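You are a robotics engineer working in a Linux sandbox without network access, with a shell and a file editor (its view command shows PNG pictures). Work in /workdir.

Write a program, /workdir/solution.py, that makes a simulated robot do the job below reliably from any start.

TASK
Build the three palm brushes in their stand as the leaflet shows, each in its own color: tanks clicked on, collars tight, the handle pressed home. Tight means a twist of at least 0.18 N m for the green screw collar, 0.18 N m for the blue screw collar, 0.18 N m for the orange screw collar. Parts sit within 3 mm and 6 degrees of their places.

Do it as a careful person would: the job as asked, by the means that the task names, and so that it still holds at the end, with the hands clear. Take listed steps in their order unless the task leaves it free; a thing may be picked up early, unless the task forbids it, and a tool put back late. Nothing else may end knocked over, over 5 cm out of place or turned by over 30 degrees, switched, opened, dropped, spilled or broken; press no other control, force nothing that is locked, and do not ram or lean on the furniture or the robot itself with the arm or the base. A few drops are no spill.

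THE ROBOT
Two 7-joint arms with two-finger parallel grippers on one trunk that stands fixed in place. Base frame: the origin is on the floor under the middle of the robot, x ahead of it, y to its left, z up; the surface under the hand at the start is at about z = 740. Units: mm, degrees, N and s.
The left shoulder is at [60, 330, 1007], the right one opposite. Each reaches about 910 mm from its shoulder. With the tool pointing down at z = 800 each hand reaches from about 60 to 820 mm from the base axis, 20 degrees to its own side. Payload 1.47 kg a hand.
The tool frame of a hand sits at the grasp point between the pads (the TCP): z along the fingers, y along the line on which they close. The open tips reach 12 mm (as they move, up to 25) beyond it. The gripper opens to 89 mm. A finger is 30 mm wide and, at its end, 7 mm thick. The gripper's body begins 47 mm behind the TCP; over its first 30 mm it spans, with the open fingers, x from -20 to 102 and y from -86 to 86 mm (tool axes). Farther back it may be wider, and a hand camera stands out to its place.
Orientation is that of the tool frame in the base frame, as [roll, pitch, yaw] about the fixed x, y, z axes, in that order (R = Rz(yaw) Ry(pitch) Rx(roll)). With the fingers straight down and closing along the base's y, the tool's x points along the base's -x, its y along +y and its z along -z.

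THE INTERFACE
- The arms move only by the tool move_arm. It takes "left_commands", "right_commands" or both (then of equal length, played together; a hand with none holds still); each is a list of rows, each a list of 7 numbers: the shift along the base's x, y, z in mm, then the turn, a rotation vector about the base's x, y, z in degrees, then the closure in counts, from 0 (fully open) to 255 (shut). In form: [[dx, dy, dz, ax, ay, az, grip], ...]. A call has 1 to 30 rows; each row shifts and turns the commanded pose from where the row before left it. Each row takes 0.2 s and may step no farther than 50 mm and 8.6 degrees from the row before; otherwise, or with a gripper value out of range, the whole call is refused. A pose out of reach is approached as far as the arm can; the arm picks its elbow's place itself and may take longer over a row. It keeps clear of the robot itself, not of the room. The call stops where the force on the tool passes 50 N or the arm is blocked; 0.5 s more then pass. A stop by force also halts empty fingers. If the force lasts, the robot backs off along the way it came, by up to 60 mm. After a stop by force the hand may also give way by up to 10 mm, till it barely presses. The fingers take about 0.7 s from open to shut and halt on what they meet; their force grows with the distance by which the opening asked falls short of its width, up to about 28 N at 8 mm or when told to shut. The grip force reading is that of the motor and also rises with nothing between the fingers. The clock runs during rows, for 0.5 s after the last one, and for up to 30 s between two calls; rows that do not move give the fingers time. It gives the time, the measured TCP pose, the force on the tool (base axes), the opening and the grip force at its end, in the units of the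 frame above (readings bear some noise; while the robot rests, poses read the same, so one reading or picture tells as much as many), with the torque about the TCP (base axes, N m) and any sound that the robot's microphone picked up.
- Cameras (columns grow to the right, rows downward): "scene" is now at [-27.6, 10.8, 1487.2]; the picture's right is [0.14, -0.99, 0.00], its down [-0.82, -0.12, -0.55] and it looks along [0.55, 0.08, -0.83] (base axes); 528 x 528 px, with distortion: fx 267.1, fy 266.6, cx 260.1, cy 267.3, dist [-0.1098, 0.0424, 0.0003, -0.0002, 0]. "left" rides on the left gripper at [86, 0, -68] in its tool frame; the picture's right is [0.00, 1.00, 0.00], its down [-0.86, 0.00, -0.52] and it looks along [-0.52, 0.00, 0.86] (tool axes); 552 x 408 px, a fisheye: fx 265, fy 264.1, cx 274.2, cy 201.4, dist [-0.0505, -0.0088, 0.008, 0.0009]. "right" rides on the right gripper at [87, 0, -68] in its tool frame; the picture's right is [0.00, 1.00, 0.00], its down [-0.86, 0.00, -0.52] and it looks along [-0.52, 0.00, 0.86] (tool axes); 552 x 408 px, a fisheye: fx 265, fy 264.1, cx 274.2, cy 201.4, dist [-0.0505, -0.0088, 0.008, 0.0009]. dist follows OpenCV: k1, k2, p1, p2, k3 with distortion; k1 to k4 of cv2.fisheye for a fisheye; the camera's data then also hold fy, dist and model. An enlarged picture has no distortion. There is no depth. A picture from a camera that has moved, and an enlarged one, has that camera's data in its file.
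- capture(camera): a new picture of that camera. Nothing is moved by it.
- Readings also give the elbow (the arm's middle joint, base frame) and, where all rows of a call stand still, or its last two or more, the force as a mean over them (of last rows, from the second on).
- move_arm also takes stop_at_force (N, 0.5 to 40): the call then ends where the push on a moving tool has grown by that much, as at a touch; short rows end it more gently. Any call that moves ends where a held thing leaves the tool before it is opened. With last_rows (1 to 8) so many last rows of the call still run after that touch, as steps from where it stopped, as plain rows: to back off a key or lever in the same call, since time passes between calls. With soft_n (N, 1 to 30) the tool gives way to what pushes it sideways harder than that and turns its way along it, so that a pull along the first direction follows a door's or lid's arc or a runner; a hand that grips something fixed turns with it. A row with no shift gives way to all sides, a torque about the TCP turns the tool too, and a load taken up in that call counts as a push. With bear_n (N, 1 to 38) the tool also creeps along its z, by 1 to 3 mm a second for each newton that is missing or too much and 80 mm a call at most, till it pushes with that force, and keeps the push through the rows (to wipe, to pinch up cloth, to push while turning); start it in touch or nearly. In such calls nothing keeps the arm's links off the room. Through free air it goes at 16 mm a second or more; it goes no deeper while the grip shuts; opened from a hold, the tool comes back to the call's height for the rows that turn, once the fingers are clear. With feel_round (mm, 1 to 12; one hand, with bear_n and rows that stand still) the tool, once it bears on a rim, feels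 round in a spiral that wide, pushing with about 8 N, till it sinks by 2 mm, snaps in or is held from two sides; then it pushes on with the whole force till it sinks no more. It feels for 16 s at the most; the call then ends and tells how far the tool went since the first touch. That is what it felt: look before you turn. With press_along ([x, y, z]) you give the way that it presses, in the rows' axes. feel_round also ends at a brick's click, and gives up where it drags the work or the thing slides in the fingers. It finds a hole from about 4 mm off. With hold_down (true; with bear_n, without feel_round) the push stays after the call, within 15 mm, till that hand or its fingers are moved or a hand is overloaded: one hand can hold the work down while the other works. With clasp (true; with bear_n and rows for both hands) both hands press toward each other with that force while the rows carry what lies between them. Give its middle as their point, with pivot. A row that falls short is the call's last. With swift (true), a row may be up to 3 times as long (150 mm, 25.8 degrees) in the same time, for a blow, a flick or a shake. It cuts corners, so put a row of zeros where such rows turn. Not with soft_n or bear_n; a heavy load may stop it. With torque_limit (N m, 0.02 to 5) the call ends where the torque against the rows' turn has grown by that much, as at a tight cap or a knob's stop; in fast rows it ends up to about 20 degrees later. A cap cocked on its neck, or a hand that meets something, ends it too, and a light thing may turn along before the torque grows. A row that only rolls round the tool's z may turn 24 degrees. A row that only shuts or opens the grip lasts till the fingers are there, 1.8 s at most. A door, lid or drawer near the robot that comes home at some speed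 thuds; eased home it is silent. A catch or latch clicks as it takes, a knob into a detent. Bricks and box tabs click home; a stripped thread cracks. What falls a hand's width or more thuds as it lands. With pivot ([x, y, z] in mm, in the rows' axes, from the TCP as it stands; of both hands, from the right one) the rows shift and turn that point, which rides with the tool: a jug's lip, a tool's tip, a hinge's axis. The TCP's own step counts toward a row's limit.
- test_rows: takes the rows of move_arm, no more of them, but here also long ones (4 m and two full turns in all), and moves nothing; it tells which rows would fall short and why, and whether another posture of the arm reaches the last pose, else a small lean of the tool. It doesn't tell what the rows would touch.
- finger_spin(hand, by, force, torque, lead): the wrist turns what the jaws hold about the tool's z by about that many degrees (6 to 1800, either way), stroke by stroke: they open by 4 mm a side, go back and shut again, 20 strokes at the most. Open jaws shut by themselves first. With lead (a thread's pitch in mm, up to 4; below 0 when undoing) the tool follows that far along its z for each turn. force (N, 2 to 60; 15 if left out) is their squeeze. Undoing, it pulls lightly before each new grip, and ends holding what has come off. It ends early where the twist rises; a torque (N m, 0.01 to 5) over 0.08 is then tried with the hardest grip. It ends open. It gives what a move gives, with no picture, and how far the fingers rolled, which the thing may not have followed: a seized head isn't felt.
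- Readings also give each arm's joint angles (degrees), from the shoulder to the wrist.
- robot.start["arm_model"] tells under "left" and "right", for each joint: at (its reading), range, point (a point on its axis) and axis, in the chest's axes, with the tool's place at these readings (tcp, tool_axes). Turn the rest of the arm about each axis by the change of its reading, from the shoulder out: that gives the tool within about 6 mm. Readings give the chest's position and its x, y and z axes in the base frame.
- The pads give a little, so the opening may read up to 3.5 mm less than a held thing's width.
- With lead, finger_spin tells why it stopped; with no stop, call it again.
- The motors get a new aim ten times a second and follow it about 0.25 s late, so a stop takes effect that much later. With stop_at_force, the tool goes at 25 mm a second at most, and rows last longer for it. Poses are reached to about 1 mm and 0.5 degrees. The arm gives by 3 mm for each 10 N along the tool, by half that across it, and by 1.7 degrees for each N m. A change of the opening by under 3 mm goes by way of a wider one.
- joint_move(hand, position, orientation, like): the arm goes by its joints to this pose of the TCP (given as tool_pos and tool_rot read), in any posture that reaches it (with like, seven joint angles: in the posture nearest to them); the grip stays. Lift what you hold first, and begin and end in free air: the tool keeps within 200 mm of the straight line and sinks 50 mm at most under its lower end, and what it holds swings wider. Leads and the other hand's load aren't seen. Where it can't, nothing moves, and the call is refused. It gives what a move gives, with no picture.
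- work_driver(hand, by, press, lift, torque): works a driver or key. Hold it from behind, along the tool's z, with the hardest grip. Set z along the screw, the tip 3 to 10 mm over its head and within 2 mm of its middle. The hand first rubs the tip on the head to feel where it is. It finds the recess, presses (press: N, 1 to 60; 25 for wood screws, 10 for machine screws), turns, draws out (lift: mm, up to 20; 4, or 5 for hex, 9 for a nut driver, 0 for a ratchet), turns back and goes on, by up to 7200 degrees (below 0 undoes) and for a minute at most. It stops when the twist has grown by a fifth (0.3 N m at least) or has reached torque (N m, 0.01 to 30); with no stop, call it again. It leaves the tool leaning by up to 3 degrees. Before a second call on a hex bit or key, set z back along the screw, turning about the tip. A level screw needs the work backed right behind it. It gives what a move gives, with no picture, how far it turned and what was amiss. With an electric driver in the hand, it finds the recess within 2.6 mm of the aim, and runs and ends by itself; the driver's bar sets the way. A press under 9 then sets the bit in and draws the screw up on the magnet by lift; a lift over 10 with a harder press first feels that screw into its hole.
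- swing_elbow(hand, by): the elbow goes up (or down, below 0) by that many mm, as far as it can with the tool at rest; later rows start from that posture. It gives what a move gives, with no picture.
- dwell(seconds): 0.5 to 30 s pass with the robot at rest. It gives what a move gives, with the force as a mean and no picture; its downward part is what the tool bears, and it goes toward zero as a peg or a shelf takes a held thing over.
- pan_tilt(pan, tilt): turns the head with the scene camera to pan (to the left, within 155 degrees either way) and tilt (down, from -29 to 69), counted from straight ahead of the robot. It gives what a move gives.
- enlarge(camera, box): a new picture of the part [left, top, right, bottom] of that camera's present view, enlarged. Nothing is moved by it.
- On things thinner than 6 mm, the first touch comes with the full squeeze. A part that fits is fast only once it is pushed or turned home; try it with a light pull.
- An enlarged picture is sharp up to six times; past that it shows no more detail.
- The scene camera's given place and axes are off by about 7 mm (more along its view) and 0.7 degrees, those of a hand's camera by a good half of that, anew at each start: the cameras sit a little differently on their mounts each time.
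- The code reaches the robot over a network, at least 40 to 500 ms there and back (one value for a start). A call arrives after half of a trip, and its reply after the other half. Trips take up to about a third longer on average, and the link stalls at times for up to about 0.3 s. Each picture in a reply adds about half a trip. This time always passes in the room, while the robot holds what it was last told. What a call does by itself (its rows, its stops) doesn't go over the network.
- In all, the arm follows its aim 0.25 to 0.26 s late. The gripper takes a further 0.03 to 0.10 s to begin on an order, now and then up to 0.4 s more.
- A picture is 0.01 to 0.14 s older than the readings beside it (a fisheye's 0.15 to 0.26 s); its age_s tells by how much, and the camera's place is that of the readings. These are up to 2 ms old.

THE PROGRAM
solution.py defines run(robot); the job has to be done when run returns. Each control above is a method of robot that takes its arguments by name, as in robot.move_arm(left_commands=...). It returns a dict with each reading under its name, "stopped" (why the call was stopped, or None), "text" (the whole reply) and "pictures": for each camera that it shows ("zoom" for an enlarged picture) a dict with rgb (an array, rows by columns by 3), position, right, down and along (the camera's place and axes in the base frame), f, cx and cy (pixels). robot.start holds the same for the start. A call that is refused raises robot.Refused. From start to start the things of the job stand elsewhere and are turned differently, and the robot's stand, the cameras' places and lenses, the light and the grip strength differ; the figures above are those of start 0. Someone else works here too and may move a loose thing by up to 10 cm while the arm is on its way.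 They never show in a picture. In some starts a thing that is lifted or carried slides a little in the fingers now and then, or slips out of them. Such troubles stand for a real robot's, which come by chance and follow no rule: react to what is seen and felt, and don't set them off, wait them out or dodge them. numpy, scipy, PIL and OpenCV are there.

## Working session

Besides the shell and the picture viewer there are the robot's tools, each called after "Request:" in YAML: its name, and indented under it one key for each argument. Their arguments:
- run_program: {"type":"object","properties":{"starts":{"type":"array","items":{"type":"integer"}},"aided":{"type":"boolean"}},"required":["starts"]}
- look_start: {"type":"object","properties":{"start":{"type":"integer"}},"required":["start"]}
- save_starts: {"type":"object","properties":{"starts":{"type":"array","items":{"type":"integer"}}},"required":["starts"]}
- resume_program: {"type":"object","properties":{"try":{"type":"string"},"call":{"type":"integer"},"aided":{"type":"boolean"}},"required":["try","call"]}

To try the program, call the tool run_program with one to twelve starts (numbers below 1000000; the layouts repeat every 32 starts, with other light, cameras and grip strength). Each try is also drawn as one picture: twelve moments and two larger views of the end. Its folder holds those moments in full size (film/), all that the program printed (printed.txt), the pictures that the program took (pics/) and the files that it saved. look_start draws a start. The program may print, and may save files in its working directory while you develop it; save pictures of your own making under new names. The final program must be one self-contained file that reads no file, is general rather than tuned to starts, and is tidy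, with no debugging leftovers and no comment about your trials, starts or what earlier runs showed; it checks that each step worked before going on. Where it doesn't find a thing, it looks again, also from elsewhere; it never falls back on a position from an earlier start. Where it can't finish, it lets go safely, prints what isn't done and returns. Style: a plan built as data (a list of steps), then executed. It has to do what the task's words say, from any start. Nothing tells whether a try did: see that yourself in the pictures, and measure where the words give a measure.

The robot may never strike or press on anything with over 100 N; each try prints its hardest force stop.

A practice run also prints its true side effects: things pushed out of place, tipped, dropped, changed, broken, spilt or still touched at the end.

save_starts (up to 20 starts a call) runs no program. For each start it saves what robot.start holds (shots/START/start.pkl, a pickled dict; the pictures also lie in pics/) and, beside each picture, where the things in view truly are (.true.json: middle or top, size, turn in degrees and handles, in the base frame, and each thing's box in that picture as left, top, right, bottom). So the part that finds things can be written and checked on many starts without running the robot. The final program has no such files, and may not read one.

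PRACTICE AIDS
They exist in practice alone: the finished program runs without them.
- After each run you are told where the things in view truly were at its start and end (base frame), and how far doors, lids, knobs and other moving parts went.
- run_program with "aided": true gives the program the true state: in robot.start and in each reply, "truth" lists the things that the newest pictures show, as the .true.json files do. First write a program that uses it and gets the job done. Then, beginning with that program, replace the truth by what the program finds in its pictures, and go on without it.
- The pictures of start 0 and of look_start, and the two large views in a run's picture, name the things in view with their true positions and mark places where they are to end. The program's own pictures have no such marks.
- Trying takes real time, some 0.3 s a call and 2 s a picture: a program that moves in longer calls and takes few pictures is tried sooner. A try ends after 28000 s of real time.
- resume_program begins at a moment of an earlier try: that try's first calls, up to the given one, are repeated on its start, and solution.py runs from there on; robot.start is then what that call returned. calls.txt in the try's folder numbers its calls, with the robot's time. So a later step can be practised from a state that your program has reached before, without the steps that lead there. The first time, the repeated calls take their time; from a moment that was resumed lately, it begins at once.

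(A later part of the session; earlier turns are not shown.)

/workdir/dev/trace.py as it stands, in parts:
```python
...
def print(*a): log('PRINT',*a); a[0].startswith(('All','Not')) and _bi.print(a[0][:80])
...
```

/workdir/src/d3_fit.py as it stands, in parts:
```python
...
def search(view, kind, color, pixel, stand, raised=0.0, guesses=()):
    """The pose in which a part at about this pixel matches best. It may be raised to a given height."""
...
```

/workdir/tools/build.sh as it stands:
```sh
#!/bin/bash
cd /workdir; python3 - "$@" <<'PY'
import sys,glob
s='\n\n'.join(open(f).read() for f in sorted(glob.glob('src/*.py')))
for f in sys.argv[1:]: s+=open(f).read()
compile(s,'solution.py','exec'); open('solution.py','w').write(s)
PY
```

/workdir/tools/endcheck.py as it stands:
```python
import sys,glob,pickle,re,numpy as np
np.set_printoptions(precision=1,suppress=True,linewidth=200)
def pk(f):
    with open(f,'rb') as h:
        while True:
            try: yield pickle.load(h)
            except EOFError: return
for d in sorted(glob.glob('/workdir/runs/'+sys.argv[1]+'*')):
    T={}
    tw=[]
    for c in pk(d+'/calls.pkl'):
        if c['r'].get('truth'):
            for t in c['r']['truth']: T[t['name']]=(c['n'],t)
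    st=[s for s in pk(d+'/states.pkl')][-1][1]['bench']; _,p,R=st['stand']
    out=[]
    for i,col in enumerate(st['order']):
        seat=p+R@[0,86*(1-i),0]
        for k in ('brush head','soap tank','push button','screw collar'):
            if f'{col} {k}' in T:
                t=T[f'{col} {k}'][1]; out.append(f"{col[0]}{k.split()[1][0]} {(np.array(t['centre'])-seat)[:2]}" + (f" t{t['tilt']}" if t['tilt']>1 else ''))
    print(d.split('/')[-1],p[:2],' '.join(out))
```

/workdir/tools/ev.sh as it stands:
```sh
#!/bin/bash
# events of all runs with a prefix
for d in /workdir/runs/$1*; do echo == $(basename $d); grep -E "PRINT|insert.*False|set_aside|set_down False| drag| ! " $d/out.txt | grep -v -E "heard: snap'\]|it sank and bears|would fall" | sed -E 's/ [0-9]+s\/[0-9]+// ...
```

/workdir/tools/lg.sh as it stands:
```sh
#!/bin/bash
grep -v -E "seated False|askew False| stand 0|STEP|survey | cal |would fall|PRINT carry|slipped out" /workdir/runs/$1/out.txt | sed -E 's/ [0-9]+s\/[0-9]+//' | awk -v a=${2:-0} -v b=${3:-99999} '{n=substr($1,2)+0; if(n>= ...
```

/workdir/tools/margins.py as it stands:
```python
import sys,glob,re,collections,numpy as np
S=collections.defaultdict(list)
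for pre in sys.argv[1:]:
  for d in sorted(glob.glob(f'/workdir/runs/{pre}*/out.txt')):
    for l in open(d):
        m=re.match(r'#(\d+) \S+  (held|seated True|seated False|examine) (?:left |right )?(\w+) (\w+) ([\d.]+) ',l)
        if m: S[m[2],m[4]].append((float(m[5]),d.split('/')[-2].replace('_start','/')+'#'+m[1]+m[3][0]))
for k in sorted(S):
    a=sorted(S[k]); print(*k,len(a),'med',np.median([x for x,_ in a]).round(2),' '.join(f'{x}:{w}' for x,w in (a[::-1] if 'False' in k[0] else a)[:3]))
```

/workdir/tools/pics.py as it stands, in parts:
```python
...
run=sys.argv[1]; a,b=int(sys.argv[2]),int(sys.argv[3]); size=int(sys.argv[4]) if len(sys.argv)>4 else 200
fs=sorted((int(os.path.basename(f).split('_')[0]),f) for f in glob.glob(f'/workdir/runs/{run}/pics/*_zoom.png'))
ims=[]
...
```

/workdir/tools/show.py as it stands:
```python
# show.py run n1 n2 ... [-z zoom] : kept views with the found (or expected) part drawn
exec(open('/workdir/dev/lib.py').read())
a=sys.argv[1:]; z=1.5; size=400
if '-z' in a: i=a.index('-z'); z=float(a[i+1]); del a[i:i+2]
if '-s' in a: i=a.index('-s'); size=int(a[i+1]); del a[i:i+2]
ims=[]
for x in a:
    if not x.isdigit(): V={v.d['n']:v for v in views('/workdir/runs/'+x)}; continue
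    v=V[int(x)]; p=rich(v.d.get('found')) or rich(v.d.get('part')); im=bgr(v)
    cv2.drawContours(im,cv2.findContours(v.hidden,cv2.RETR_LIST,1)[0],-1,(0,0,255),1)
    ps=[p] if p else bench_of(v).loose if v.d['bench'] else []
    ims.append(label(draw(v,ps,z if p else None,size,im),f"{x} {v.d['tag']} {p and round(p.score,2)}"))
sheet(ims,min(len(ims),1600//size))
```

Request:
run_program:
  starts: [137,108,161,162,163,164]
  aided: true

```text
start 137: the program ran to its end; ended at 1092 s after 799 calls; force stops 0; side effects: none; picture: runs/033_start137/film.png
truly, at the start (base frame, mm): green brush head middle [686.0, 46.0, 767.0], turned 47.0 degrees; soap valve middle [336.0, -38.0, 751.0], turned 104.0 degrees; soap plunger middle [695.0, -200.0, 760.0], turned -100.0 degrees; green push button middle [416.0, -240.0, 761.0], turned 170.0 degrees; blue brush head middle [633.0, 246.0, 770.0], turned 11.0 degrees; soap valve middle [457.0, 9.0, 763.0], turned 178.0 degrees; soap plunger middle [339.0, 87.0, 760.0], turned 126.0 degrees; blue push button middle [346.0, -171.0, 749.0], turned 148.0 degrees; orange brush head middle [348.0, 294.0, 765.0], turned -90.0 degrees; soap valve middle [429.0, 173.0, 763.0], turned 43.0 degrees; soap plunger middle [484.0, -142.0, 772.0], turned 116.0 degrees; orange push button middle [696.0, -56.0, 749.0], turned -93.0 degrees; green soap tank middle [518.0, 316.0, 776.0], turned -59.0 degrees; green screw collar middle [624.0, -366.0, 760.0], turned 86.0 degrees; blue soap tank middle [434.0, 275.0, 776.0], turned 77.0 degrees; blue screw collar middle [382.0, -380.0, 760.0], turned -84.0 degrees
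truly, at the end (base frame, mm): green brush head middle [559.0, 81.0, 780.0], turned -27.0 degrees; soap valve middle [558.0, -4.0, 793.0], turned 25.0 degrees; soap plunger middle [557.0, -90.0, 826.0], turned -155.0 degrees; green push button middle [560.0, 81.0, 849.0], turned 134.0 degrees; blue brush head middle [557.0, -4.0, 780.0], turned -66.0 degrees; soap valve middle [557.0, -90.0, 793.0], turned -157.0 degrees; soap plunger middle [560.0, 81.0, 826.0], turned 76.0 degrees; blue push button middle [557.0, -4.0, 849.0], turned 100.0 degrees; orange brush head middle [557.0, -91.0, 780.0], turned -99.0 degrees; soap valve middle [560.0, 82.0, 793.0], turned -29.0 degrees; soap plunger middle [557.0, -5.0, 826.0], turned 72.0 degrees; orange push button middle [556.0, -90.0, 849.0], turned -147.0 degrees; green soap tank middle [559.0, 81.0, 816.0], turned -120.0 degrees; green screw collar middle [559.0, 81.0, 838.0], turned 149.0 degrees; blue soap tank middle [557.0, -4.0, 816.0], turned 0.0 degrees; blue screw collar middle [557.0, -4.0, 838.0], turned 68.0 degrees
All three brushes are built and the handle is home.

start 108: the program ran to its end; ended at 1122 s after 743 calls; force stops 0; side effects: none; picture: runs/033_start108/film.png
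truly, at the start (base frame, mm): green brush head middle [587.0, 233.0, 770.0], turned -146.0 degrees; soap valve middle [370.0, -115.0, 763.0], turned -87.0 degrees; soap plunger middle [352.0, 224.0, 760.0], turned -39.0 degrees; green push button middle [389.0, -23.0, 761.0], turned 99.0 degrees; blue brush head middle [348.0, 132.0, 765.0], turned -120.0 degrees; soap valve middle [474.0, 28.0, 763.0], turned -150.0 degrees; soap plunger middle [686.0, -138.0, 760.0], turned -17.0 degrees; blue push button middle [635.0, -305.0, 761.0], turned 42.0 degrees; orange brush head middle [686.0, 108.0, 767.0], turned 25.0 degrees; soap valve middle [655.0, -70.0, 763.0], turned 155.0 degrees; soap plunger middle [674.0, -34.0, 772.0], turned -4.0 degrees; orange push button middle [424.0, -312.0, 761.0], turned 9.0 degrees; green soap tank middle [570.0, 342.0, 776.0], turned 140.0 degrees; green screw collar middle [625.0, -203.0, 760.0], turned -106.0 degrees; blue soap tank middle [697.0, 349.0, 770.0], turned -112.0 degrees; blue screw collar middle [354.0, -201.0, 756.0], turned 161.0 degrees
truly, at the end (base frame, mm): green brush head middle [559.0, 131.0, 780.0], turned 137.0 degrees; soap valve middle [558.0, -40.0, 793.0], turned -155.0 degrees; soap plunger middle [558.0, -40.0, 826.0], turned -112.0 degrees; green push button middle [560.0, 132.0, 849.0], turned 52.0 degrees; blue brush head middle [558.0, 46.0, 780.0], turned 177.0 degrees; soap valve middle [560.0, 132.0, 793.0], turned 159.0 degrees; soap plunger middle [558.0, 47.0, 826.0], turned -66.0 degrees; blue push button middle [558.0, 47.0, 849.0], turned 10.0 degrees; orange brush head middle [558.0, -40.0, 780.0], turned -63.0 degrees; soap valve middle [558.0, 47.0, 793.0], turned 85.0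 degrees; soap plunger middle [560.0, 132.0, 826.0], turned -52.0 degrees; orange push button middle [558.0, -40.0, 849.0], turned 29.0 degrees; green soap tank middle [559.0, 131.0, 816.0], turned 63.0 degrees; green screw collar middle [559.0, 131.0, 838.0], turned 32.0 degrees; blue soap tank middle [558.0, 46.0, 816.0], turned 156.0 degrees; blue screw collar middle [558.0, 46.0, 838.0], turned -15.0 degrees
All three brushes are built and the handle is home.

start 161: the program ran to its end; ended at 944 s after 668 calls; force stops 0; side effects: none; picture: runs/033_start161/film.png
truly, at the start (base frame, mm): green brush head middle [294.0, 151.0, 764.0], turned 137.0 degrees; soap valve middle [296.0, 354.0, 751.0], turned 79.0 degrees; soap plunger middle [306.0, 261.0, 760.0], turned -53.0 degrees; green push button middle [411.0, 125.0, 761.0], turned -123.0 degrees; blue brush head middle [568.0, 377.0, 770.0], turned 88.0 degrees; soap valve middle [605.0, -43.0, 763.0], turned 25.0 degrees; soap plunger middle [429.0, 230.0, 772.0], turned 164.0 degrees; blue push button middle [633.0, 44.0, 757.0], turned -116.0 degrees; orange brush head middle [333.0, 474.0, 770.0], turned -65.0 degrees; soap valve middle [636.0, 209.0, 751.0], turned 140.0 degrees; soap plunger middle [538.0, -188.0, 772.0], turned 7.0 degrees; orange push button middle [442.0, -186.0, 761.0], turned -89.0 degrees; green soap tank middle [659.0, 350.0, 764.0], turned -90.0 degrees; green screw collar middle [632.0, -192.0, 758.0], turned 50.0 degrees; blue soap tank middle [550.0, 294.0, 776.0], turned -39.0 degrees; blue screw collar middle [335.0, -242.0, 760.0], turned 8.0 degrees
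truly, at the end (base frame, mm): green brush head middle [509.0, 180.0, 780.0], turned 90.0 degrees; soap valve middle [510.0, 9.0, 793.0], turned -27.0 degrees; soap plunger middle [509.0, 95.0, 826.0], turned -133.0 degrees; green push button middle [509.0, 180.0, 849.0], turned 144.0 degrees; blue brush head middle [510.0, 95.0, 780.0], turned -27.0 degrees; soap valve middle [510.0, 95.0, 793.0], turned -44.0 degrees; soap plunger middle [509.0, 180.0, 826.0], turned 85.0 degrees; blue push button middle [509.0, 94.0, 849.0], turned -179.0 degrees; orange brush head middle [509.0, 10.0, 780.0], turned 175.0 degrees; soap valve middle [509.0, 180.0, 793.0], turned 53.0 degrees; soap plunger middle [510.0, 10.0, 826.0], turned -57.0 degrees; orange push button middle [510.0, 10.0, 849.0], turned 120.0 degrees; green soap tank middle [509.0, 180.0, 816.0], turned 178.0 degrees; green screw collar middle [509.0, 180.0, 838.0], turned -163.0 degrees; blue soap tank middle [510.0, 95.0, 816.0], turned -140.0 degrees; blue screw collar middle [510.0, 95.0, 838.0], turned 137.0 degrees
All three brushes are built and the handle is home.

start 162: the program ran to its end; ended at 1017 s after 662 calls; force stops 0; side effects: none; picture: runs/033_start162/film.png
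truly, at the start (base frame, mm): green brush head middle [687.0, 363.0, 766.0], turned -76.0 degrees; soap valve middle [390.0, 142.0, 763.0], turned -15.0 degrees; soap plunger middle [461.0, 296.0, 772.0], turned 173.0 degrees; green push button middle [481.0, -297.0, 761.0], turned 12.0 degrees; blue brush head middle [449.0, 369.0, 770.0], turned -139.0 degrees; soap valve middle [536.0, -155.0, 763.0], turned -95.0 degrees; soap plunger middle [421.0, -352.0, 772.0], turned -177.0 degrees; blue push button middle [386.0, -50.0, 761.0], turned -11.0 degrees; orange brush head middle [470.0, 221.0, 770.0], turned 49.0 degrees; soap valve middle [385.0, 72.0, 763.0], turned -166.0 degrees; soap plunger middle [562.0, -187.0, 772.0], turned -94.0 degrees; orange push button middle [611.0, -244.0, 761.0], turned 14.0 degrees; green soap tank middle [576.0, 304.0, 776.0], turned -144.0 degrees; green screw collar middle [680.0, 14.0, 759.0], turned 81.0 degrees; blue soap tank middle [569.0, 378.0, 776.0], turned 109.0 degrees; blue screw collar middle [684.0, -184.0, 757.0], turned 161.0 degrees
truly, at the end (base frame, mm): green brush head middle [559.0, 80.0, 780.0], turned -160.0 degrees; soap valve middle [559.0, -92.0, 793.0], turned -96.0 degrees; soap plunger middle [559.0, 80.0, 826.0], turned 85.0 degrees; green push button middle [558.0, 81.0, 849.0], turned 37.0 degrees; blue brush head middle [559.0, -6.0, 780.0], turned 133.0 degrees; soap valve middle [559.0, -6.0, 793.0], turned -150.0 degrees; soap plunger middle [559.0, -92.0, 826.0], turned 166.0 degrees; blue push button middle [558.0, -6.0, 849.0], turned -70.0 degrees; orange brush head middle [559.0, -92.0, 780.0], turned -44.0 degrees; soap valve middle [559.0, 80.0, 793.0], turned 142.0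 degrees; soap plunger middle [558.0, -6.0, 826.0], turned -139.0 degrees; orange push button middle [559.0, -92.0, 849.0], turned -36.0 degrees; green soap tank middle [559.0, 80.0, 816.0], turned 147.0 degrees; green screw collar middle [559.0, 80.0, 838.0], turned -164.0 degrees; blue soap tank middle [559.0, -6.0, 816.0], turned 22.0 degrees; blue screw collar middle [559.0, -6.0, 838.0], turned -57.0 degrees
All three brushes are built and the handle is home.

start 163: the program ran to its end; ended at 1205 s after 895 calls; force stops 0; side effects: none; picture: runs/033_start163/film.png
truly, at the start (base frame, mm): green brush head middle [402.0, 260.0, 770.0], turned 13.0 degrees; soap valve middle [350.0, -41.0, 751.0], turned -12.0 degrees; soap plunger middle [619.0, 202.0, 772.0], turned -38.0 degrees; green push button middle [681.0, -148.0, 758.0], turned 61.0 degrees; blue brush head middle [686.0, 170.0, 767.0], turned -94.0 degrees; soap valve middle [387.0, -236.0, 763.0], turned 167.0 degrees; soap plunger middle [489.0, 137.0, 772.0], turned -81.0 degrees; blue push button middle [591.0, -400.0, 756.0], turned 180.0 degrees; orange brush head middle [608.0, 332.0, 770.0], turned -172.0 degrees; soap valve middle [695.0, -49.0, 751.0], turned -44.0 degrees; soap plunger middle [356.0, 86.0, 760.0], turned -151.0 degrees; orange push button middle [401.0, -191.0, 761.0], turned 12.0 degrees; green soap tank middle [429.0, 469.0, 764.0], turned 158.0 degrees; green screw collar middle [577.0, -222.0, 760.0], turned -5.0 degrees; blue soap tank middle [415.0, 117.0, 776.0], turned -154.0 degrees; blue screw collar middle [474.0, -88.0, 760.0], turned -1.0 degrees
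truly, at the end (base frame, mm): green brush head middle [559.0, 80.0, 780.0], turned -62.0 degrees; soap valve middle [559.0, 80.0, 793.0], turned -72.0 degrees; soap plunger middle [558.0, -7.0, 826.0], turned -109.0 degrees; green push button middle [559.0, 80.0, 849.0], turned 21.0 degrees; blue brush head middle [559.0, -6.0, 780.0], turned 161.0 degrees; soap plunger middle [559.0, 80.0, 826.0], turned -146.0 degrees; blue push button middle [558.0, -6.0, 849.0], turned -180.0 degrees; orange brush head middle [560.0, -92.0, 780.0], turned 83.0 degrees; soap valve middle [560.0, -92.0, 793.0], turned 40.0 degrees; soap plunger middle [559.0, -92.0, 826.0], turned 150.0 degrees; orange push button middle [560.0, -92.0, 849.0], turned -48.0 degrees; green soap tank middle [559.0, 80.0, 816.0], turned 89.0 degrees; green screw collar middle [559.0, 80.0, 838.0], turned 134.0 degrees; blue soap tank middle [559.0, -6.0, 816.0], turned 148.0 degrees; blue screw collar middle [559.0, -6.0, 838.0], turned 111.0 degrees; orange soap tank middle [560.0, -92.0, 816.0], turned 174.0 degrees
All three brushes are built and the handle is home.

start 164: the program ran to its end; ended at 946 s after 672 calls; force stops 0; side effects: none; picture: runs/033_start164/film.png
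truly, at the start (base frame, mm): green brush head middle [416.0, 291.0, 770.0], turned 38.0 degrees; soap valve middle [445.0, -115.0, 763.0], turned 53.0 degrees; soap plunger middle [472.0, -51.0, 772.0], turned -24.0 degrees; green push button middle [683.0, -20.0, 757.0], turned -114.0 degrees; blue brush head middle [666.0, 158.0, 770.0], turned 84.0 degrees; soap valve middle [340.0, 445.0, 751.0], turned 54.0 degrees; soap plunger middle [443.0, -4.0, 772.0], turned -136.0 degrees; blue push button middle [481.0, -185.0, 761.0], turned 122.0 degrees; orange brush head middle [708.0, 354.0, 758.0], turned -107.0 degrees; soap valve middle [603.0, 277.0, 763.0], turned -19.0 degrees; soap plunger middle [355.0, 215.0, 760.0], turned -2.0 degrees; orange push button middle [671.0, -204.0, 761.0], turned 17.0 degrees; green soap tank middle [483.0, 455.0, 776.0], turned 96.0 degrees; green screw collar middle [589.0, -80.0, 760.0], turned -90.0 degrees; blue soap tank middle [415.0, 206.0, 776.0], turned -88.0 degrees; blue screw collar middle [382.0, 47.0, 760.0], turned -70.0 degrees
truly, at the end (base frame, mm): green brush head middle [559.0, 182.0, 780.0], turned -11.0 degrees; soap valve middle [559.0, 96.0, 793.0], turned 15.0 degrees; soap plunger middle [560.0, 8.0, 826.0], turned -66.0 degrees; green push button middle [558.0, 182.0, 849.0], turned 175.0 degrees; blue brush head middle [559.0, 96.0, 780.0], turned 13.0 degrees; soap valve middle [559.0, 9.0, 793.0], turned -49.0 degrees; soap plunger middle [559.0, 96.0, 826.0], turned 165.0 degrees; blue push button middle [559.0, 96.0, 849.0], turned 61.0 degrees; orange brush head middle [560.0, 9.0, 780.0], turned 168.0 degrees; soap valve middle [559.0, 182.0, 793.0], turned -97.0 degrees; soap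 plunger middle [559.0, 182.0, 826.0], turned -70.0 degrees; orange push button middle [560.0, 9.0, 849.0], turned -25.0 degrees; green soap tank middle [559.0, 182.0, 816.0], turned 1.0 degrees; green screw collar middle [559.0, 182.0, 838.0], turned 45.0 degrees; blue soap tank middle [559.0, 96.0, 816.0], turned -159.0 degrees; blue screw collar middle [559.0, 96.0, 838.0], turned 52.0 degrees
All three brushes are built and the handle is home.
```

```bash
cd /workdir; tools/ev.sh 033 12 170; grep " held .*slid" runs/033*/out.txt | python3 -c "
import sys,re,numpy as np
for l in sys.stdin:
    v=np.array(re.search(r'slid \[([^\]]*)\]',l).group(1).split(),float)
    if np.linalg.norm(v)>3: print(l.strip()[5:170])
"; python3 tools/margins.py 033 | cut -c1-200 | head -40; python3 tools/endcheck.py 033 | cut -c1-200
```

```text
== 033_start108
#227  insert  False [1.4 0.6 4.8] F [-0.6 -0.1 -0.2] lean 0
#376  insert  False [ 0.9 -0.5 16. ] F [ 0.6 -0.9  0.3] lean 0
#498  insert  False [ 0.4 -0.2  4.2] F [-0.7 -0.3  0.9] lean 16
#743 PRINT All three brushes are built and the handle is home.
== 033_start137
#151 PRINT put in the valve of the green brush: the fingers missed the red valve
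#206    ! ['stopped in row 2 (right hand): the held thing left the tool; the commanded pose is now the measured one']
#206  insert  False [ 0.5  0.5 10.1] F [ 0.6  0.1 -0.5] lean 1
#207 PRINT put in the valve of the blue brush: the red valve slipped out
#408  insert  False [ 0.7  0.5 16.2] F [ 0.8 -0.7 -0.7] lean 1
#751    ! ['stopped in row 2 (right hand): the held thing left the tool; the commanded pose is now the measured one']
#751 PRINT carry the wood handle: the right hand did not arrive: stopped in row 2 (right hand): the held thing left the tool; the commanded pose is now the measured one
#751 PRINT put in the handle: the wood handle slipped out
#799 PRINT All three brushes are built and the handle is home.
== 033_start161
#396  insert  False [0.8 1.  3.7] F [0.2 0.4 0.4] lean 16
#431  insert  False [ 0.4 -0.9  2.9] F [-1.   0.3  0.9] lean 0
#668 PRINT All three brushes are built and the handle is home.
== 033_start162
#662 PRINT All three brushes are built and the handle is home.
== 033_start163
#100  insert  False [ 2.4 -1.2 10.4] F [-0.2  1.1  0.2] lean 0
#131  insert  False [ 0.2 -0.8  9.9] F [0.7 0.2 0.3] lean 29
#175 PRINT put in the valve of the green brush: the fingers missed the red valve
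#656  insert  False [ 0.8 -0.1  7.2] F [-0.6 -0.5  1. ] lean 0
#895 PRINT All three brushes are built and the handle is home.
== 033_start164
#296  insert  False [ 0.1 -0.2 15.6] F [-0.2  0.4  0.2] lean 0
#415  insert  False [ 2.1 -0.6  6.4] F [-1.4 -0.3  0.7] lean 1
#672 PRINT All three brushes are built and the handle is home.
033_start163/out.txt:#270 336s/431  held red valve 0.72 [408.8 -303.2 781.5] t88.7 (err -1.2 -0.2 -1.5 t89) slid [-3.2  0.3 -1.1] [ 0.  -1.3 -0. ]
033_start164/out.txt:#408 559s/714  held green collar 0.71 [555.3 181.3 887.3] t0.9 (err -0.7 0.3 -0.7 t0) slid [-0.8 -0.1 -4.5] [ 0.1 -1.1  0. ]
examine button 18 med 0.91 0.64:033/137#447b 0.76:033/108#394g 0.85:033/163#550b
examine collar 18 med 0.93 0.87:033/161#449o 0.89:033/161#385g 0.9:033/137#503b
examine handle 7 med 0.82 0.76:033/137#744w 0.76:033/137#776w 0.8:033/162#636w
examine head 18 med 0.9 0.68:033/108#149o 0.84:033/137#124o 0.86:033/108#126b
examine plunger 18 med 0.92 0.81:033/137#391w 0.83:033/161#285w 0.86:033/137#365w
examine tank 20 med 0.91 0.68:033/163#365g 0.71:033/163#390g 0.83:033/108#275b
examine valve 27 med 0.95 0.86:033/163#259r 0.87:033/163#256r 0.88:033/163#288r
held button 18 med 0.47 0.38:033/137#473o 0.45:033/162#342g 0.45:033/164#385o
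held collar 30 med 0.7 0.38:033/137#535o 0.53:033/108#525o 0.57:033/137#514b
held handle 6 med 0.68 0.42:033/164#655w 0.54:033/137#784w 0.65:033/163#878w
held head 23 med 0.71 0.66:033/161#100g 0.69:033/164#106b 0.7:033/108#136b
held plunger 24 med 0.64 0.55:033/108#369w 0.57:033/108#378w 0.57:033/163#496w
held tank 19 med 0.6 0.56:033/161#218g 0.57:033/108#302o 0.58:033/137#338o
held valve 25 med 0.64 0.57:033/163#235r 0.58:033/163#211r 0.6:033/161#180r
seated False handle 3 med 0.02 0.03:033/137#764w 0.02:033/137#767w 0.02:033/137#761w
seated False valve 6 med 0.05 0.07:033/137#166r 0.06:033/137#160r 0.05:033/163#190r
seated True button 18 med 0.84 0.67:033/137#481o 0.79:033/163#595o 0.82:033/161#382o
seated True collar 72 med 0.69 0.49:033/137#602o 0.51:033/137#725o 0.58:033/137#545o
seated True handle 12 med 0.78 0.38:033/137#797w 0.53:033/162#660w 0.63:033/163#893w
seated True head 20 med 0.87 0.83:033/137#144o 0.85:033/161#110g 0.85:033/162#123b
seated True plunger 18 med 0.9 0.81:033/161#300w 0.85:033/108#391w 0.85:033/137#423w
seated True tank 18 med 0.84 0.68:033/108#309o 0.76:033/137#345o 0.81:033/137#305g
seated True valve 18 med 0.93 0.84:033/163#360r 0.87:033/162#207r 0.87:033/164#195r
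033_start108 [558.   45.4] gh [ 1.  -0.4] gt [ 1.  -0.4] gb [2.  0.6] gc [ 1.  -0.4] bh [0.  0.6] bt [0.  0.6] bb [0.  1.6] bc [0.  0.6] oh [0.1 0.6] ob [0.1 0.6]
033_start137 [557.9  -4.8] gh [ 1.1 -0.2] gt [ 1.1 -0.2] gb [ 2.1 -0.2] gc [ 1.1 -0.2] bh [-0.9  0.8] bt [-0.9  0.8] bb [-0.9  0.8] bc [-0.9  0.8] oh [-1.  -0.2] ob [-2.   0.8]
033_start161 [507.9  95.3] gh [ 1.1 -1.3] gt [ 1.1 -1.3] gb [ 1.1 -1.3] gc [ 1.1 -1.3] bh [ 2.1 -0.3] bt [ 2.1 -0.3] bb [ 1.1 -1.3] bc [ 2.1 -0.3] oh [1.  0.7] ob [2.  0.7]
033_start162 [558.1  -4.9] gh [ 0.8 -1.1] gt [ 0.8 -1.1] gb [-0.2 -0.1] gc [ 0.8 -1.1] bh [ 0.9 -1.1] bt [ 0.9 -1.1] bb [-0.1 -1.1] bc [ 0.9 -1.1] oh [ 1.1 -1.1] ob [ 1.1 -1.1]
033_start163 [558.1  -5.5] gh [ 0.7 -0.5] gt [ 0.7 -0.5] gb [ 0.7 -0.5] gc [ 0.7 -0.5] bh [ 0.9 -0.5] bt [ 0.9 -0.5] bb [-0.1 -0.5] bc [ 0.9 -0.5] oh [ 2.  -0.5] ob [ 2.  -0.5]
033_start164 [558.   95.4] gh [0.8 0.6] gt [0.8 0.6] gb [-0.2  0.6] gc [0.8 0.6] bh [1.  0.6] bt [1.  0.6] bb [1.  0.6] bc [1.  0.6] oh [ 2.1 -0.4] ob [ 2.1 -0.4]
```

```bash
cd /workdir && tools/lg.sh 033_start137 744 800 170; python3 tools/show.py 033_start137 784 797 -s 500; tools/build.sh && awk 'length>120' solution.py; cp solution.py tmp/solution_034.py; python3 -m pyflakes solution.py 2>&1 | head
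```

```text
#744  examine right wood handle 0.76 [519.7 -354.5 816.9] t0.4 moved 1.4 0.65
#749  grip right lean 0 skew 0 cost 16 w 2.2 f 3.0
#751    ! ['stopped in row 2 (right hand): the held thing left the tool; the commanded pose is now the measured one']
#776  examine right wood handle 0.76 [519.9 -349.6 816.6] t6.1 moved 0.89 0.38
#781  grip right lean 6 skew 0 cost 18 w 15.9 f 21.1
#784  held wood handle 0.54 [610.3 -5.0 869.9] t0.6 slid [-0.4 -0.6 -0.2] [ 0.6 -0.1  0. ]
#788    ! ['heard: snap']
#788  insert  True [ 0.7  0.2 -0.2] F [-2.9 -2.7  6.6] lean 1
#791  seated True wood handle 0.67 [611.2 -5.0 827.0] t0.2 off [ 0.2 -0.2  0. ] free -0.05 0.18
#797  seated True wood handle 0.38 [610.7 -4.7 827.0] t0.1 off [-0.4  0.3  0. ] free 0.48 0.22
#799 PRINT All three brushes are built and the handle is home.
python3.13: No module named pyflakes
```

View /workdir/tmp/m.png

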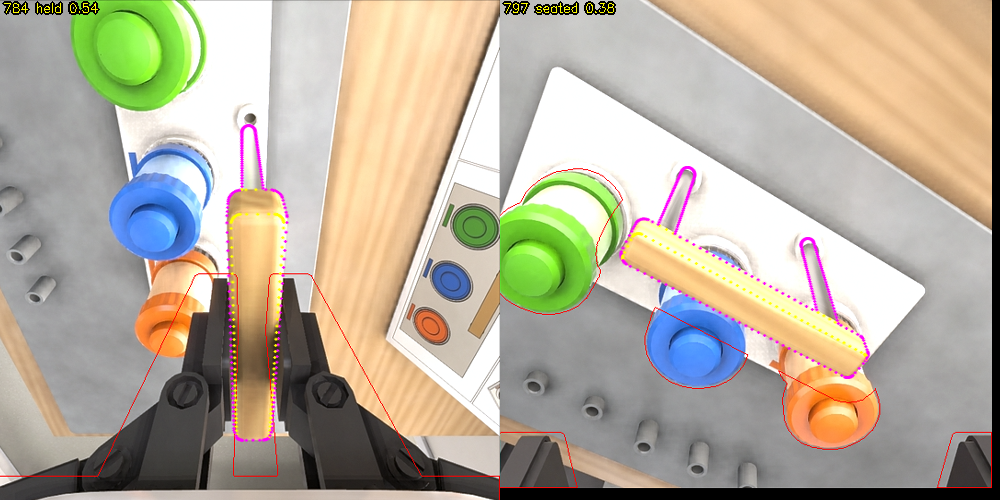

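```bash
cd /workdir && cmp solution.py tmp/solution_034.py && tail -3 solution.py
```

```text
            break
    attempt("clear the hands", job.clear_hands)
    print("Not done: " + "; ".join(map(str, left)) if left else "All three brushes are built and the handle is home.")
```

Request:
run_program:
  starts: [16,17,18,19,20,21]

```text
start 16: the program ran to its end; ended at 976 s after 655 calls; force stops 0; side effects: none; picture: runs/034_start16/film.png
truly, at the start (base frame, mm): green brush head middle [306.0, 204.0, 770.0], turned -132.0 degrees; soap valve middle [617.0, 268.0, 751.0], turned -58.0 degrees; soap plunger middle [325.0, 35.0, 772.0], turned -176.0 degrees; green push button middle [525.0, -268.0, 761.0], turned -140.0 degrees; blue brush head middle [590.0, 47.0, 765.0], turned 89.0 degrees; soap valve middle [570.0, 229.0, 763.0], turned 104.0 degrees; soap plunger middle [250.0, -229.0, 760.0], turned 139.0 degrees; blue push button middle [273.0, -39.0, 761.0], turned -79.0 degrees; orange brush head middle [314.0, 293.0, 770.0], turned -150.0 degrees; soap valve middle [275.0, 112.0, 763.0], turned 131.0 degrees; soap plunger middle [447.0, -325.0, 772.0], turned -81.0 degrees; orange push button middle [582.0, -61.0, 758.0], turned 80.0 degrees; green soap tank middle [341.0, 471.0, 764.0], turned -122.0 degrees; green screw collar middle [282.0, -342.0, 760.0], turned 3.0 degrees; blue soap tank middle [492.0, 351.0, 776.0], turned 176.0 degrees; blue screw collar middle [490.0, -188.0, 760.0], turned -96.0 degrees
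truly, at the end (base frame, mm): green brush head middle [459.0, 82.0, 780.0], turned 119.0 degrees; soap valve middle [459.0, -91.0, 793.0], turned 175.0 degrees; soap plunger middle [459.0, 82.0, 826.0], turned 123.0 degrees; green push button middle [459.0, 82.0, 849.0], turned 170.0 degrees; blue brush head middle [459.0, -5.0, 780.0], turned 20.0 degrees; soap valve middle [459.0, -5.0, 793.0], turned 2.0 degrees; blue push button middle [458.0, -5.0, 849.0], turned -164.0 degrees; orange brush head middle [460.0, -90.0, 780.0], turned 82.0 degrees; soap valve middle [459.0, 81.0, 793.0], turned 67.0 degrees; orange push button middle [460.0, -91.0, 849.0], turned -6.0 degrees; green soap tank middle [459.0, 82.0, 816.0], turned 83.0 degrees; green screw collar middle [459.0, 82.0, 838.0], turned 138.0 degrees; blue soap tank middle [459.0, -5.0, 816.0], turned 61.0 degrees; blue screw collar middle [459.0, -5.0, 838.0], turned 5.0 degrees; orange soap tank middle [460.0, -90.0, 816.0], turned 86.0 degrees; orange screw collar middle [460.0, -90.0, 838.0], turned 52.0 degrees
All three brushes are built and the handle is home.

start 17: the program ran to its end; ended at 1036 s after 682 calls; force stops 0; side effects: none; picture: runs/034_start17/film.png
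truly, at the start (base frame, mm): green brush head middle [369.0, 190.0, 770.0], turned -100.0 degrees; soap valve middle [458.0, 35.0, 763.0], turned 77.0 degrees; soap plunger middle [651.0, -61.0, 772.0], turned 2.0 degrees; green push button middle [397.0, -365.0, 761.0], turned -142.0 degrees; blue brush head middle [347.0, 89.0, 765.0], turned 70.0 degrees; soap valve middle [444.0, -78.0, 763.0], turned 5.0 degrees; soap plunger middle [465.0, -315.0, 772.0], turned 39.0 degrees; blue push button middle [691.0, -184.0, 755.0], turned 10.0 degrees; orange brush head middle [618.0, 293.0, 770.0], turned -22.0 degrees; soap valve middle [453.0, -230.0, 763.0], turned 35.0 degrees; soap plunger middle [516.0, -288.0, 772.0], turned 163.0 degrees; orange push button middle [576.0, -261.0, 761.0], turned 103.0 degrees; green soap tank middle [672.0, 61.0, 776.0], turned -30.0 degrees; green screw collar middle [620.0, -200.0, 760.0], turned -90.0 degrees; blue soap tank middle [411.0, 340.0, 776.0], turned 84.0 degrees; blue screw collar middle [378.0, -29.0, 760.0], turned -172.0 degrees
truly, at the end (base frame, mm): green brush head middle [559.0, 82.0, 780.0], turned -160.0 degrees; soap valve middle [559.0, 81.0, 793.0], turned 19.0 degrees; soap plunger middle [559.0, 81.0, 826.0], turned -44.0 degrees; green push button middle [559.0, 81.0, 849.0], turned -157.0 degrees; blue brush head middle [559.0, -4.0, 780.0], turned 29.0 degrees; soap valve middle [559.0, -4.0, 793.0], turned -49.0 degrees; blue push button middle [559.0, -4.0, 849.0], turned -45.0 degrees; orange brush head middle [559.0, -90.0, 780.0], turned -128.0 degrees; orange push button middle [559.0, -90.0, 849.0], turned 58.0 degrees; green soap tank middle [559.0, 82.0, 816.0], turned -90.0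 degrees; green screw collar middle [559.0, 82.0, 838.0], turned 51.0 degrees; blue soap tank middle [559.0, -4.0, 816.0], turned -2.0 degrees; blue screw collar middle [559.0, -4.0, 838.0], turned -58.0 degrees; orange soap tank middle [559.0, -90.0, 816.0], turned -99.0 degrees; orange screw collar middle [559.0, -90.0, 838.0], turned -140.0 degrees; carrying handle middle [611.0, -5.0, 827.0], turned 90.0 degrees
All three brushes are built and the handle is home.

start 18: the program ran to its end; ended at 1060 s after 705 calls; force stops 0; side effects: none; picture: runs/034_start18/film.png
truly, at the start (base frame, mm): green brush head middle [663.0, 238.0, 770.0], turned 60.0 degrees; soap valve middle [581.0, 278.0, 763.0], turned 57.0 degrees; soap plunger middle [476.0, -269.0, 772.0], turned 96.0 degrees; green push button middle [412.0, -319.0, 761.0], turned 5.0 degrees; blue brush head middle [426.0, 443.0, 766.0], turned 102.0 degrees; soap valve middle [357.0, 32.0, 751.0], turned -168.0 degrees; soap plunger middle [337.0, 152.0, 760.0], turned -171.0 degrees; blue push button middle [343.0, -242.0, 749.0], turned -34.0 degrees; orange brush head middle [440.0, 254.0, 770.0], turned 115.0 degrees; soap valve middle [342.0, -75.0, 751.0], turned -159.0 degrees; soap plunger middle [663.0, -271.0, 772.0], turned -114.0 degrees; orange push button middle [390.0, -76.0, 761.0], turned -29.0 degrees; green soap tank middle [619.0, 381.0, 776.0], turned 105.0 degrees; green screw collar middle [585.0, -164.0, 760.0], turned 85.0 degrees; blue soap tank middle [366.0, 365.0, 776.0], turned 87.0 degrees; blue screw collar middle [609.0, -244.0, 760.0], turned 5.0 degrees
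truly, at the end (base frame, mm): green brush head middle [559.0, 130.0, 780.0], turned -15.0 degrees; soap valve middle [559.0, 130.0, 793.0], turned -14.0 degrees; soap plunger middle [559.0, 45.0, 826.0], turned 72.0 degrees; green push button middle [559.0, 130.0, 849.0], turned -25.0 degrees; blue brush head middle [559.0, 45.0, 780.0], turned -18.0 degrees; soap valve middle [559.0, 45.0, 793.0], turned 147.0 degrees; soap plunger middle [558.0, 130.0, 826.0], turned 143.0 degrees; blue push button middle [560.0, 45.0, 849.0], turned -109.0 degrees; orange brush head middle [558.0, -42.0, 780.0], turned 24.0 degrees; soap valve middle [559.0, -42.0, 793.0], turned 108.0 degrees; soap plunger middle [558.0, -42.0, 826.0], turned -157.0 degrees; orange push button middle [558.0, -42.0, 849.0], turned -107.0 degrees; green soap tank middle [559.0, 130.0, 816.0], turned 15.0 degrees; green screw collar middle [559.0, 130.0, 838.0], turned -180.0 degrees; blue soap tank middle [559.0, 45.0, 816.0], turned -18.0 degrees; blue screw collar middle [559.0, 45.0, 838.0], turned 147.0 degrees
All three brushes are built and the handle is home.

start 19: the program ran to its end; ended at 983 s after 702 calls; force stops 0; side effects: none; picture: runs/034_start19/film.png
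truly, at the start (base frame, mm): green brush head middle [420.0, 284.0, 770.0], turned 46.0 degrees; soap valve middle [636.0, 123.0, 751.0], turned 45.0 degrees; soap plunger middle [330.0, 190.0, 772.0], turned 60.0 degrees; green push button middle [588.0, -171.0, 761.0], turned -179.0 degrees; blue brush head middle [563.0, 339.0, 770.0], turned -141.0 degrees; soap valve middle [648.0, 81.0, 751.0], turned 119.0 degrees; soap plunger middle [610.0, -5.0, 772.0], turned 172.0 degrees; blue push button middle [439.0, -178.0, 761.0], turned -168.0 degrees; orange brush head middle [301.0, 317.0, 766.0], turned 177.0 degrees; soap valve middle [327.0, 73.0, 763.0], turned -12.0 degrees; soap plunger middle [615.0, 41.0, 772.0], turned -155.0 degrees; orange push button middle [652.0, -204.0, 749.0], turned -20.0 degrees; green soap tank middle [354.0, 438.0, 776.0], turned -121.0 degrees; green screw collar middle [362.0, -17.0, 760.0], turned -156.0 degrees; blue soap tank middle [606.0, 463.0, 776.0], turned 103.0 degrees; blue screw collar middle [400.0, 79.0, 760.0], turned -105.0 degrees
truly, at the end (base frame, mm): green brush head middle [509.0, 181.0, 780.0], turned -50.0 degrees; soap valve middle [509.0, 181.0, 793.0], turned -21.0 degrees; soap plunger middle [508.0, 9.0, 826.0], turned 5.0 degrees; green push button middle [509.0, 181.0, 849.0], turned 130.0 degrees; blue brush head middle [510.0, 95.0, 780.0], turned 95.0 degrees; soap valve middle [510.0, 95.0, 793.0], turned 93.0 degrees; soap plunger middle [510.0, 95.0, 826.0], turned 99.0 degrees; blue push button middle [509.0, 95.0, 849.0], turned 134.0 degrees; orange brush head middle [508.0, 9.0, 780.0], turned 62.0 degrees; soap valve middle [508.0, 9.0, 793.0], turned -95.0 degrees;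 soap plunger middle [510.0, 180.0, 826.0], turned 171.0 degrees; orange push button middle [508.0, 8.0, 849.0], turned -75.0 degrees; green soap tank middle [509.0, 181.0, 816.0], turned 113.0 degrees; green screw collar middle [509.0, 181.0, 838.0], turned -119.0 degrees; blue soap tank middle [510.0, 95.0, 816.0], turned -14.0 degrees; blue screw collar middle [510.0, 95.0, 838.0], turned -7.0 degrees
All three brushes are built and the handle is home.

start 20: the program ran to its end; ended at 1136 s after 699 calls; force stops 0; side effects: none; picture: runs/034_start20/film.png
truly, at the start (base frame, mm): green brush head middle [555.0, 212.0, 770.0], turned 45.0 degrees; soap valve middle [485.0, 394.0, 747.0], turned 5.0 degrees; soap plunger middle [387.0, -325.0, 772.0], turned -174.0 degrees; green push button middle [575.0, -184.0, 761.0], turned -89.0 degrees; blue brush head middle [341.0, 258.0, 770.0], turned 77.0 degrees; soap valve middle [542.0, 326.0, 763.0], turned 166.0 degrees; soap plunger middle [310.0, -287.0, 760.0], turned -105.0 degrees; blue push button middle [302.0, -102.0, 756.0], turned 0.0 degrees; orange brush head middle [299.0, 118.0, 765.0], turned -157.0 degrees; soap valve middle [324.0, 190.0, 763.0], turned -40.0 degrees; soap plunger middle [362.0, -40.0, 772.0], turned 18.0 degrees; orange push button middle [594.0, -245.0, 761.0], turned 92.0 degrees; green soap tank middle [651.0, 295.0, 764.0], turned -127.0 degrees; green screw collar middle [619.0, -103.0, 760.0], turned -79.0 degrees; blue soap tank middle [328.0, 345.0, 776.0], turned -127.0 degrees; blue screw collar middle [374.0, 24.0, 760.0], turned 7.0 degrees
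truly, at the end (base frame, mm): green brush head middle [508.0, 81.0, 780.0], turned -39.0 degrees; soap valve middle [508.0, -91.0, 793.0], turned 165.0 degrees; green push button middle [508.0, 81.0, 849.0], turned 171.0 degrees; blue brush head middle [508.0, -6.0, 780.0], turned 4.0 degrees; soap valve middle [509.0, -6.0, 793.0], turned 82.0 degrees; blue push button middle [508.0, -6.0, 849.0], turned -74.0 degrees; orange brush head middle [507.0, -91.0, 780.0], turned 157.0 degrees; soap valve middle [509.0, 81.0, 793.0], turned -125.0 degrees; soap plunger middle [508.0, 81.0, 826.0], turned -38.0 degrees; orange push button middle [507.0, -90.0, 849.0], turned 47.0 degrees; green soap tank middle [508.0, 81.0, 816.0], turned 134.0 degrees; green screw collar middle [508.0, 81.0, 838.0], turned 34.0 degrees; blue soap tank middle [508.0, -6.0, 816.0], turned 134.0 degrees; blue screw collar middle [508.0, -6.0, 838.0], turned 106.0 degrees; orange soap tank middle [507.0, -91.0, 816.0], turned 180.0 degrees; orange screw collar middle [507.0, -91.0, 838.0], turned -173.0 degrees
All three brushes are built and the handle is home.

start 21: the program ran to its end; ended at 938 s after 681 calls; force stops 0; side effects: none; picture: runs/034_start21/film.png
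truly, at the start (base frame, mm): green brush head middle [498.0, 97.0, 770.0], turned -38.0 degrees; soap valve middle [491.0, 196.0, 763.0], turned 163.0 degrees; soap plunger middle [388.0, 300.0, 760.0], turned 83.0 degrees; green push button middle [518.0, -34.0, 761.0], turned 154.0 degrees; blue brush head middle [402.0, 158.0, 766.0], turned -92.0 degrees; soap valve middle [667.0, 301.0, 763.0], turned 78.0 degrees; soap plunger middle [461.0, -246.0, 772.0], turned 56.0 degrees; blue push button middle [681.0, -346.0, 758.0], turned 152.0 degrees; orange brush head middle [688.0, 229.0, 770.0], turned 167.0 degrees; soap valve middle [464.0, 323.0, 763.0], turned 80.0 degrees; soap plunger middle [386.0, 18.0, 760.0], turned 117.0 degrees; orange push button middle [480.0, -306.0, 761.0], turned -110.0 degrees; green soap tank middle [640.0, 384.0, 776.0], turned -6.0 degrees; green screw collar middle [732.0, 123.0, 758.0], turned -84.0 degrees; blue soap tank middle [423.0, 407.0, 776.0], turned -116.0 degrees; blue screw collar middle [742.0, -242.0, 755.0], turned 12.0 degrees
truly, at the end (base frame, mm): green brush head middle [609.0, 131.0, 780.0], turned -74.0 degrees; soap valve middle [610.0, 130.0, 793.0], turned 81.0 degrees; soap plunger middle [608.0, -41.0, 826.0], turned 8.0 degrees; green push button middle [609.0, 130.0, 849.0], turned 117.0 degrees; blue brush head middle [609.0, 44.0, 780.0], turned -102.0 degrees; soap valve middle [609.0, 43.0, 793.0], turned -7.0 degrees; soap plunger middle [609.0, 43.0, 826.0], turned 13.0 degrees; blue push button middle [609.0, 43.0, 849.0], turned 131.0 degrees; orange brush head middle [607.0, -41.0, 780.0], turned 76.0 degrees; soap valve middle [608.0, -41.0, 793.0], turned -11.0 degrees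; soap plunger middle [609.0, 131.0, 826.0], turned 99.0 degrees; orange push button middle [607.0, -41.0, 849.0], turned 173.0 degrees; green soap tank middle [609.0, 131.0, 816.0], turned -72.0 degrees; green screw collar middle [609.0, 131.0, 838.0], turned 35.0 degrees; blue soap tank middle [609.0, 44.0, 816.0], turned 145.0 degrees; blue screw collar middle [609.0, 44.0, 838.0], turned 159.0 degrees
All three brushes are built and the handle is home.
```

```bash
cd /workdir; ls runs/034_start16/film; cat > tools/ends.py <<'EOF'
# ends.py PREFIX: last own picture and the last film pictures of each run
import sys,glob,cv2,numpy as np,os
cols=[]
for r in sorted(glob.glob(f'/workdir/runs/{sys.argv[1]}*')):
    fs=sorted(glob.glob(r+'/pics/*_zoom.png'),key=lambda f:int(os.path.basename(f).split('_')[0]))[-3:]
    ims=[cv2.resize(cv2.imread(f),(266,266),interpolation=cv2.INTER_AREA) for f in fs]
    cv2.putText(ims[0],r[-7:],(3,16),0,.6,(0,0,255),2); cols.append(np.vstack(ims))
cv2.imwrite('/workdir/tmp/m.png',np.hstack(cols))
EOF
python3 tools/ends.py 034
```

```text
00_0s.png
01_34s.png
02_89s.png
03_116s.png
04_165s.png
05_228s.png
06_319s.png
07_443s.png
08_614s.png
09_722s.png
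10_848s.png
11_976s.png
```

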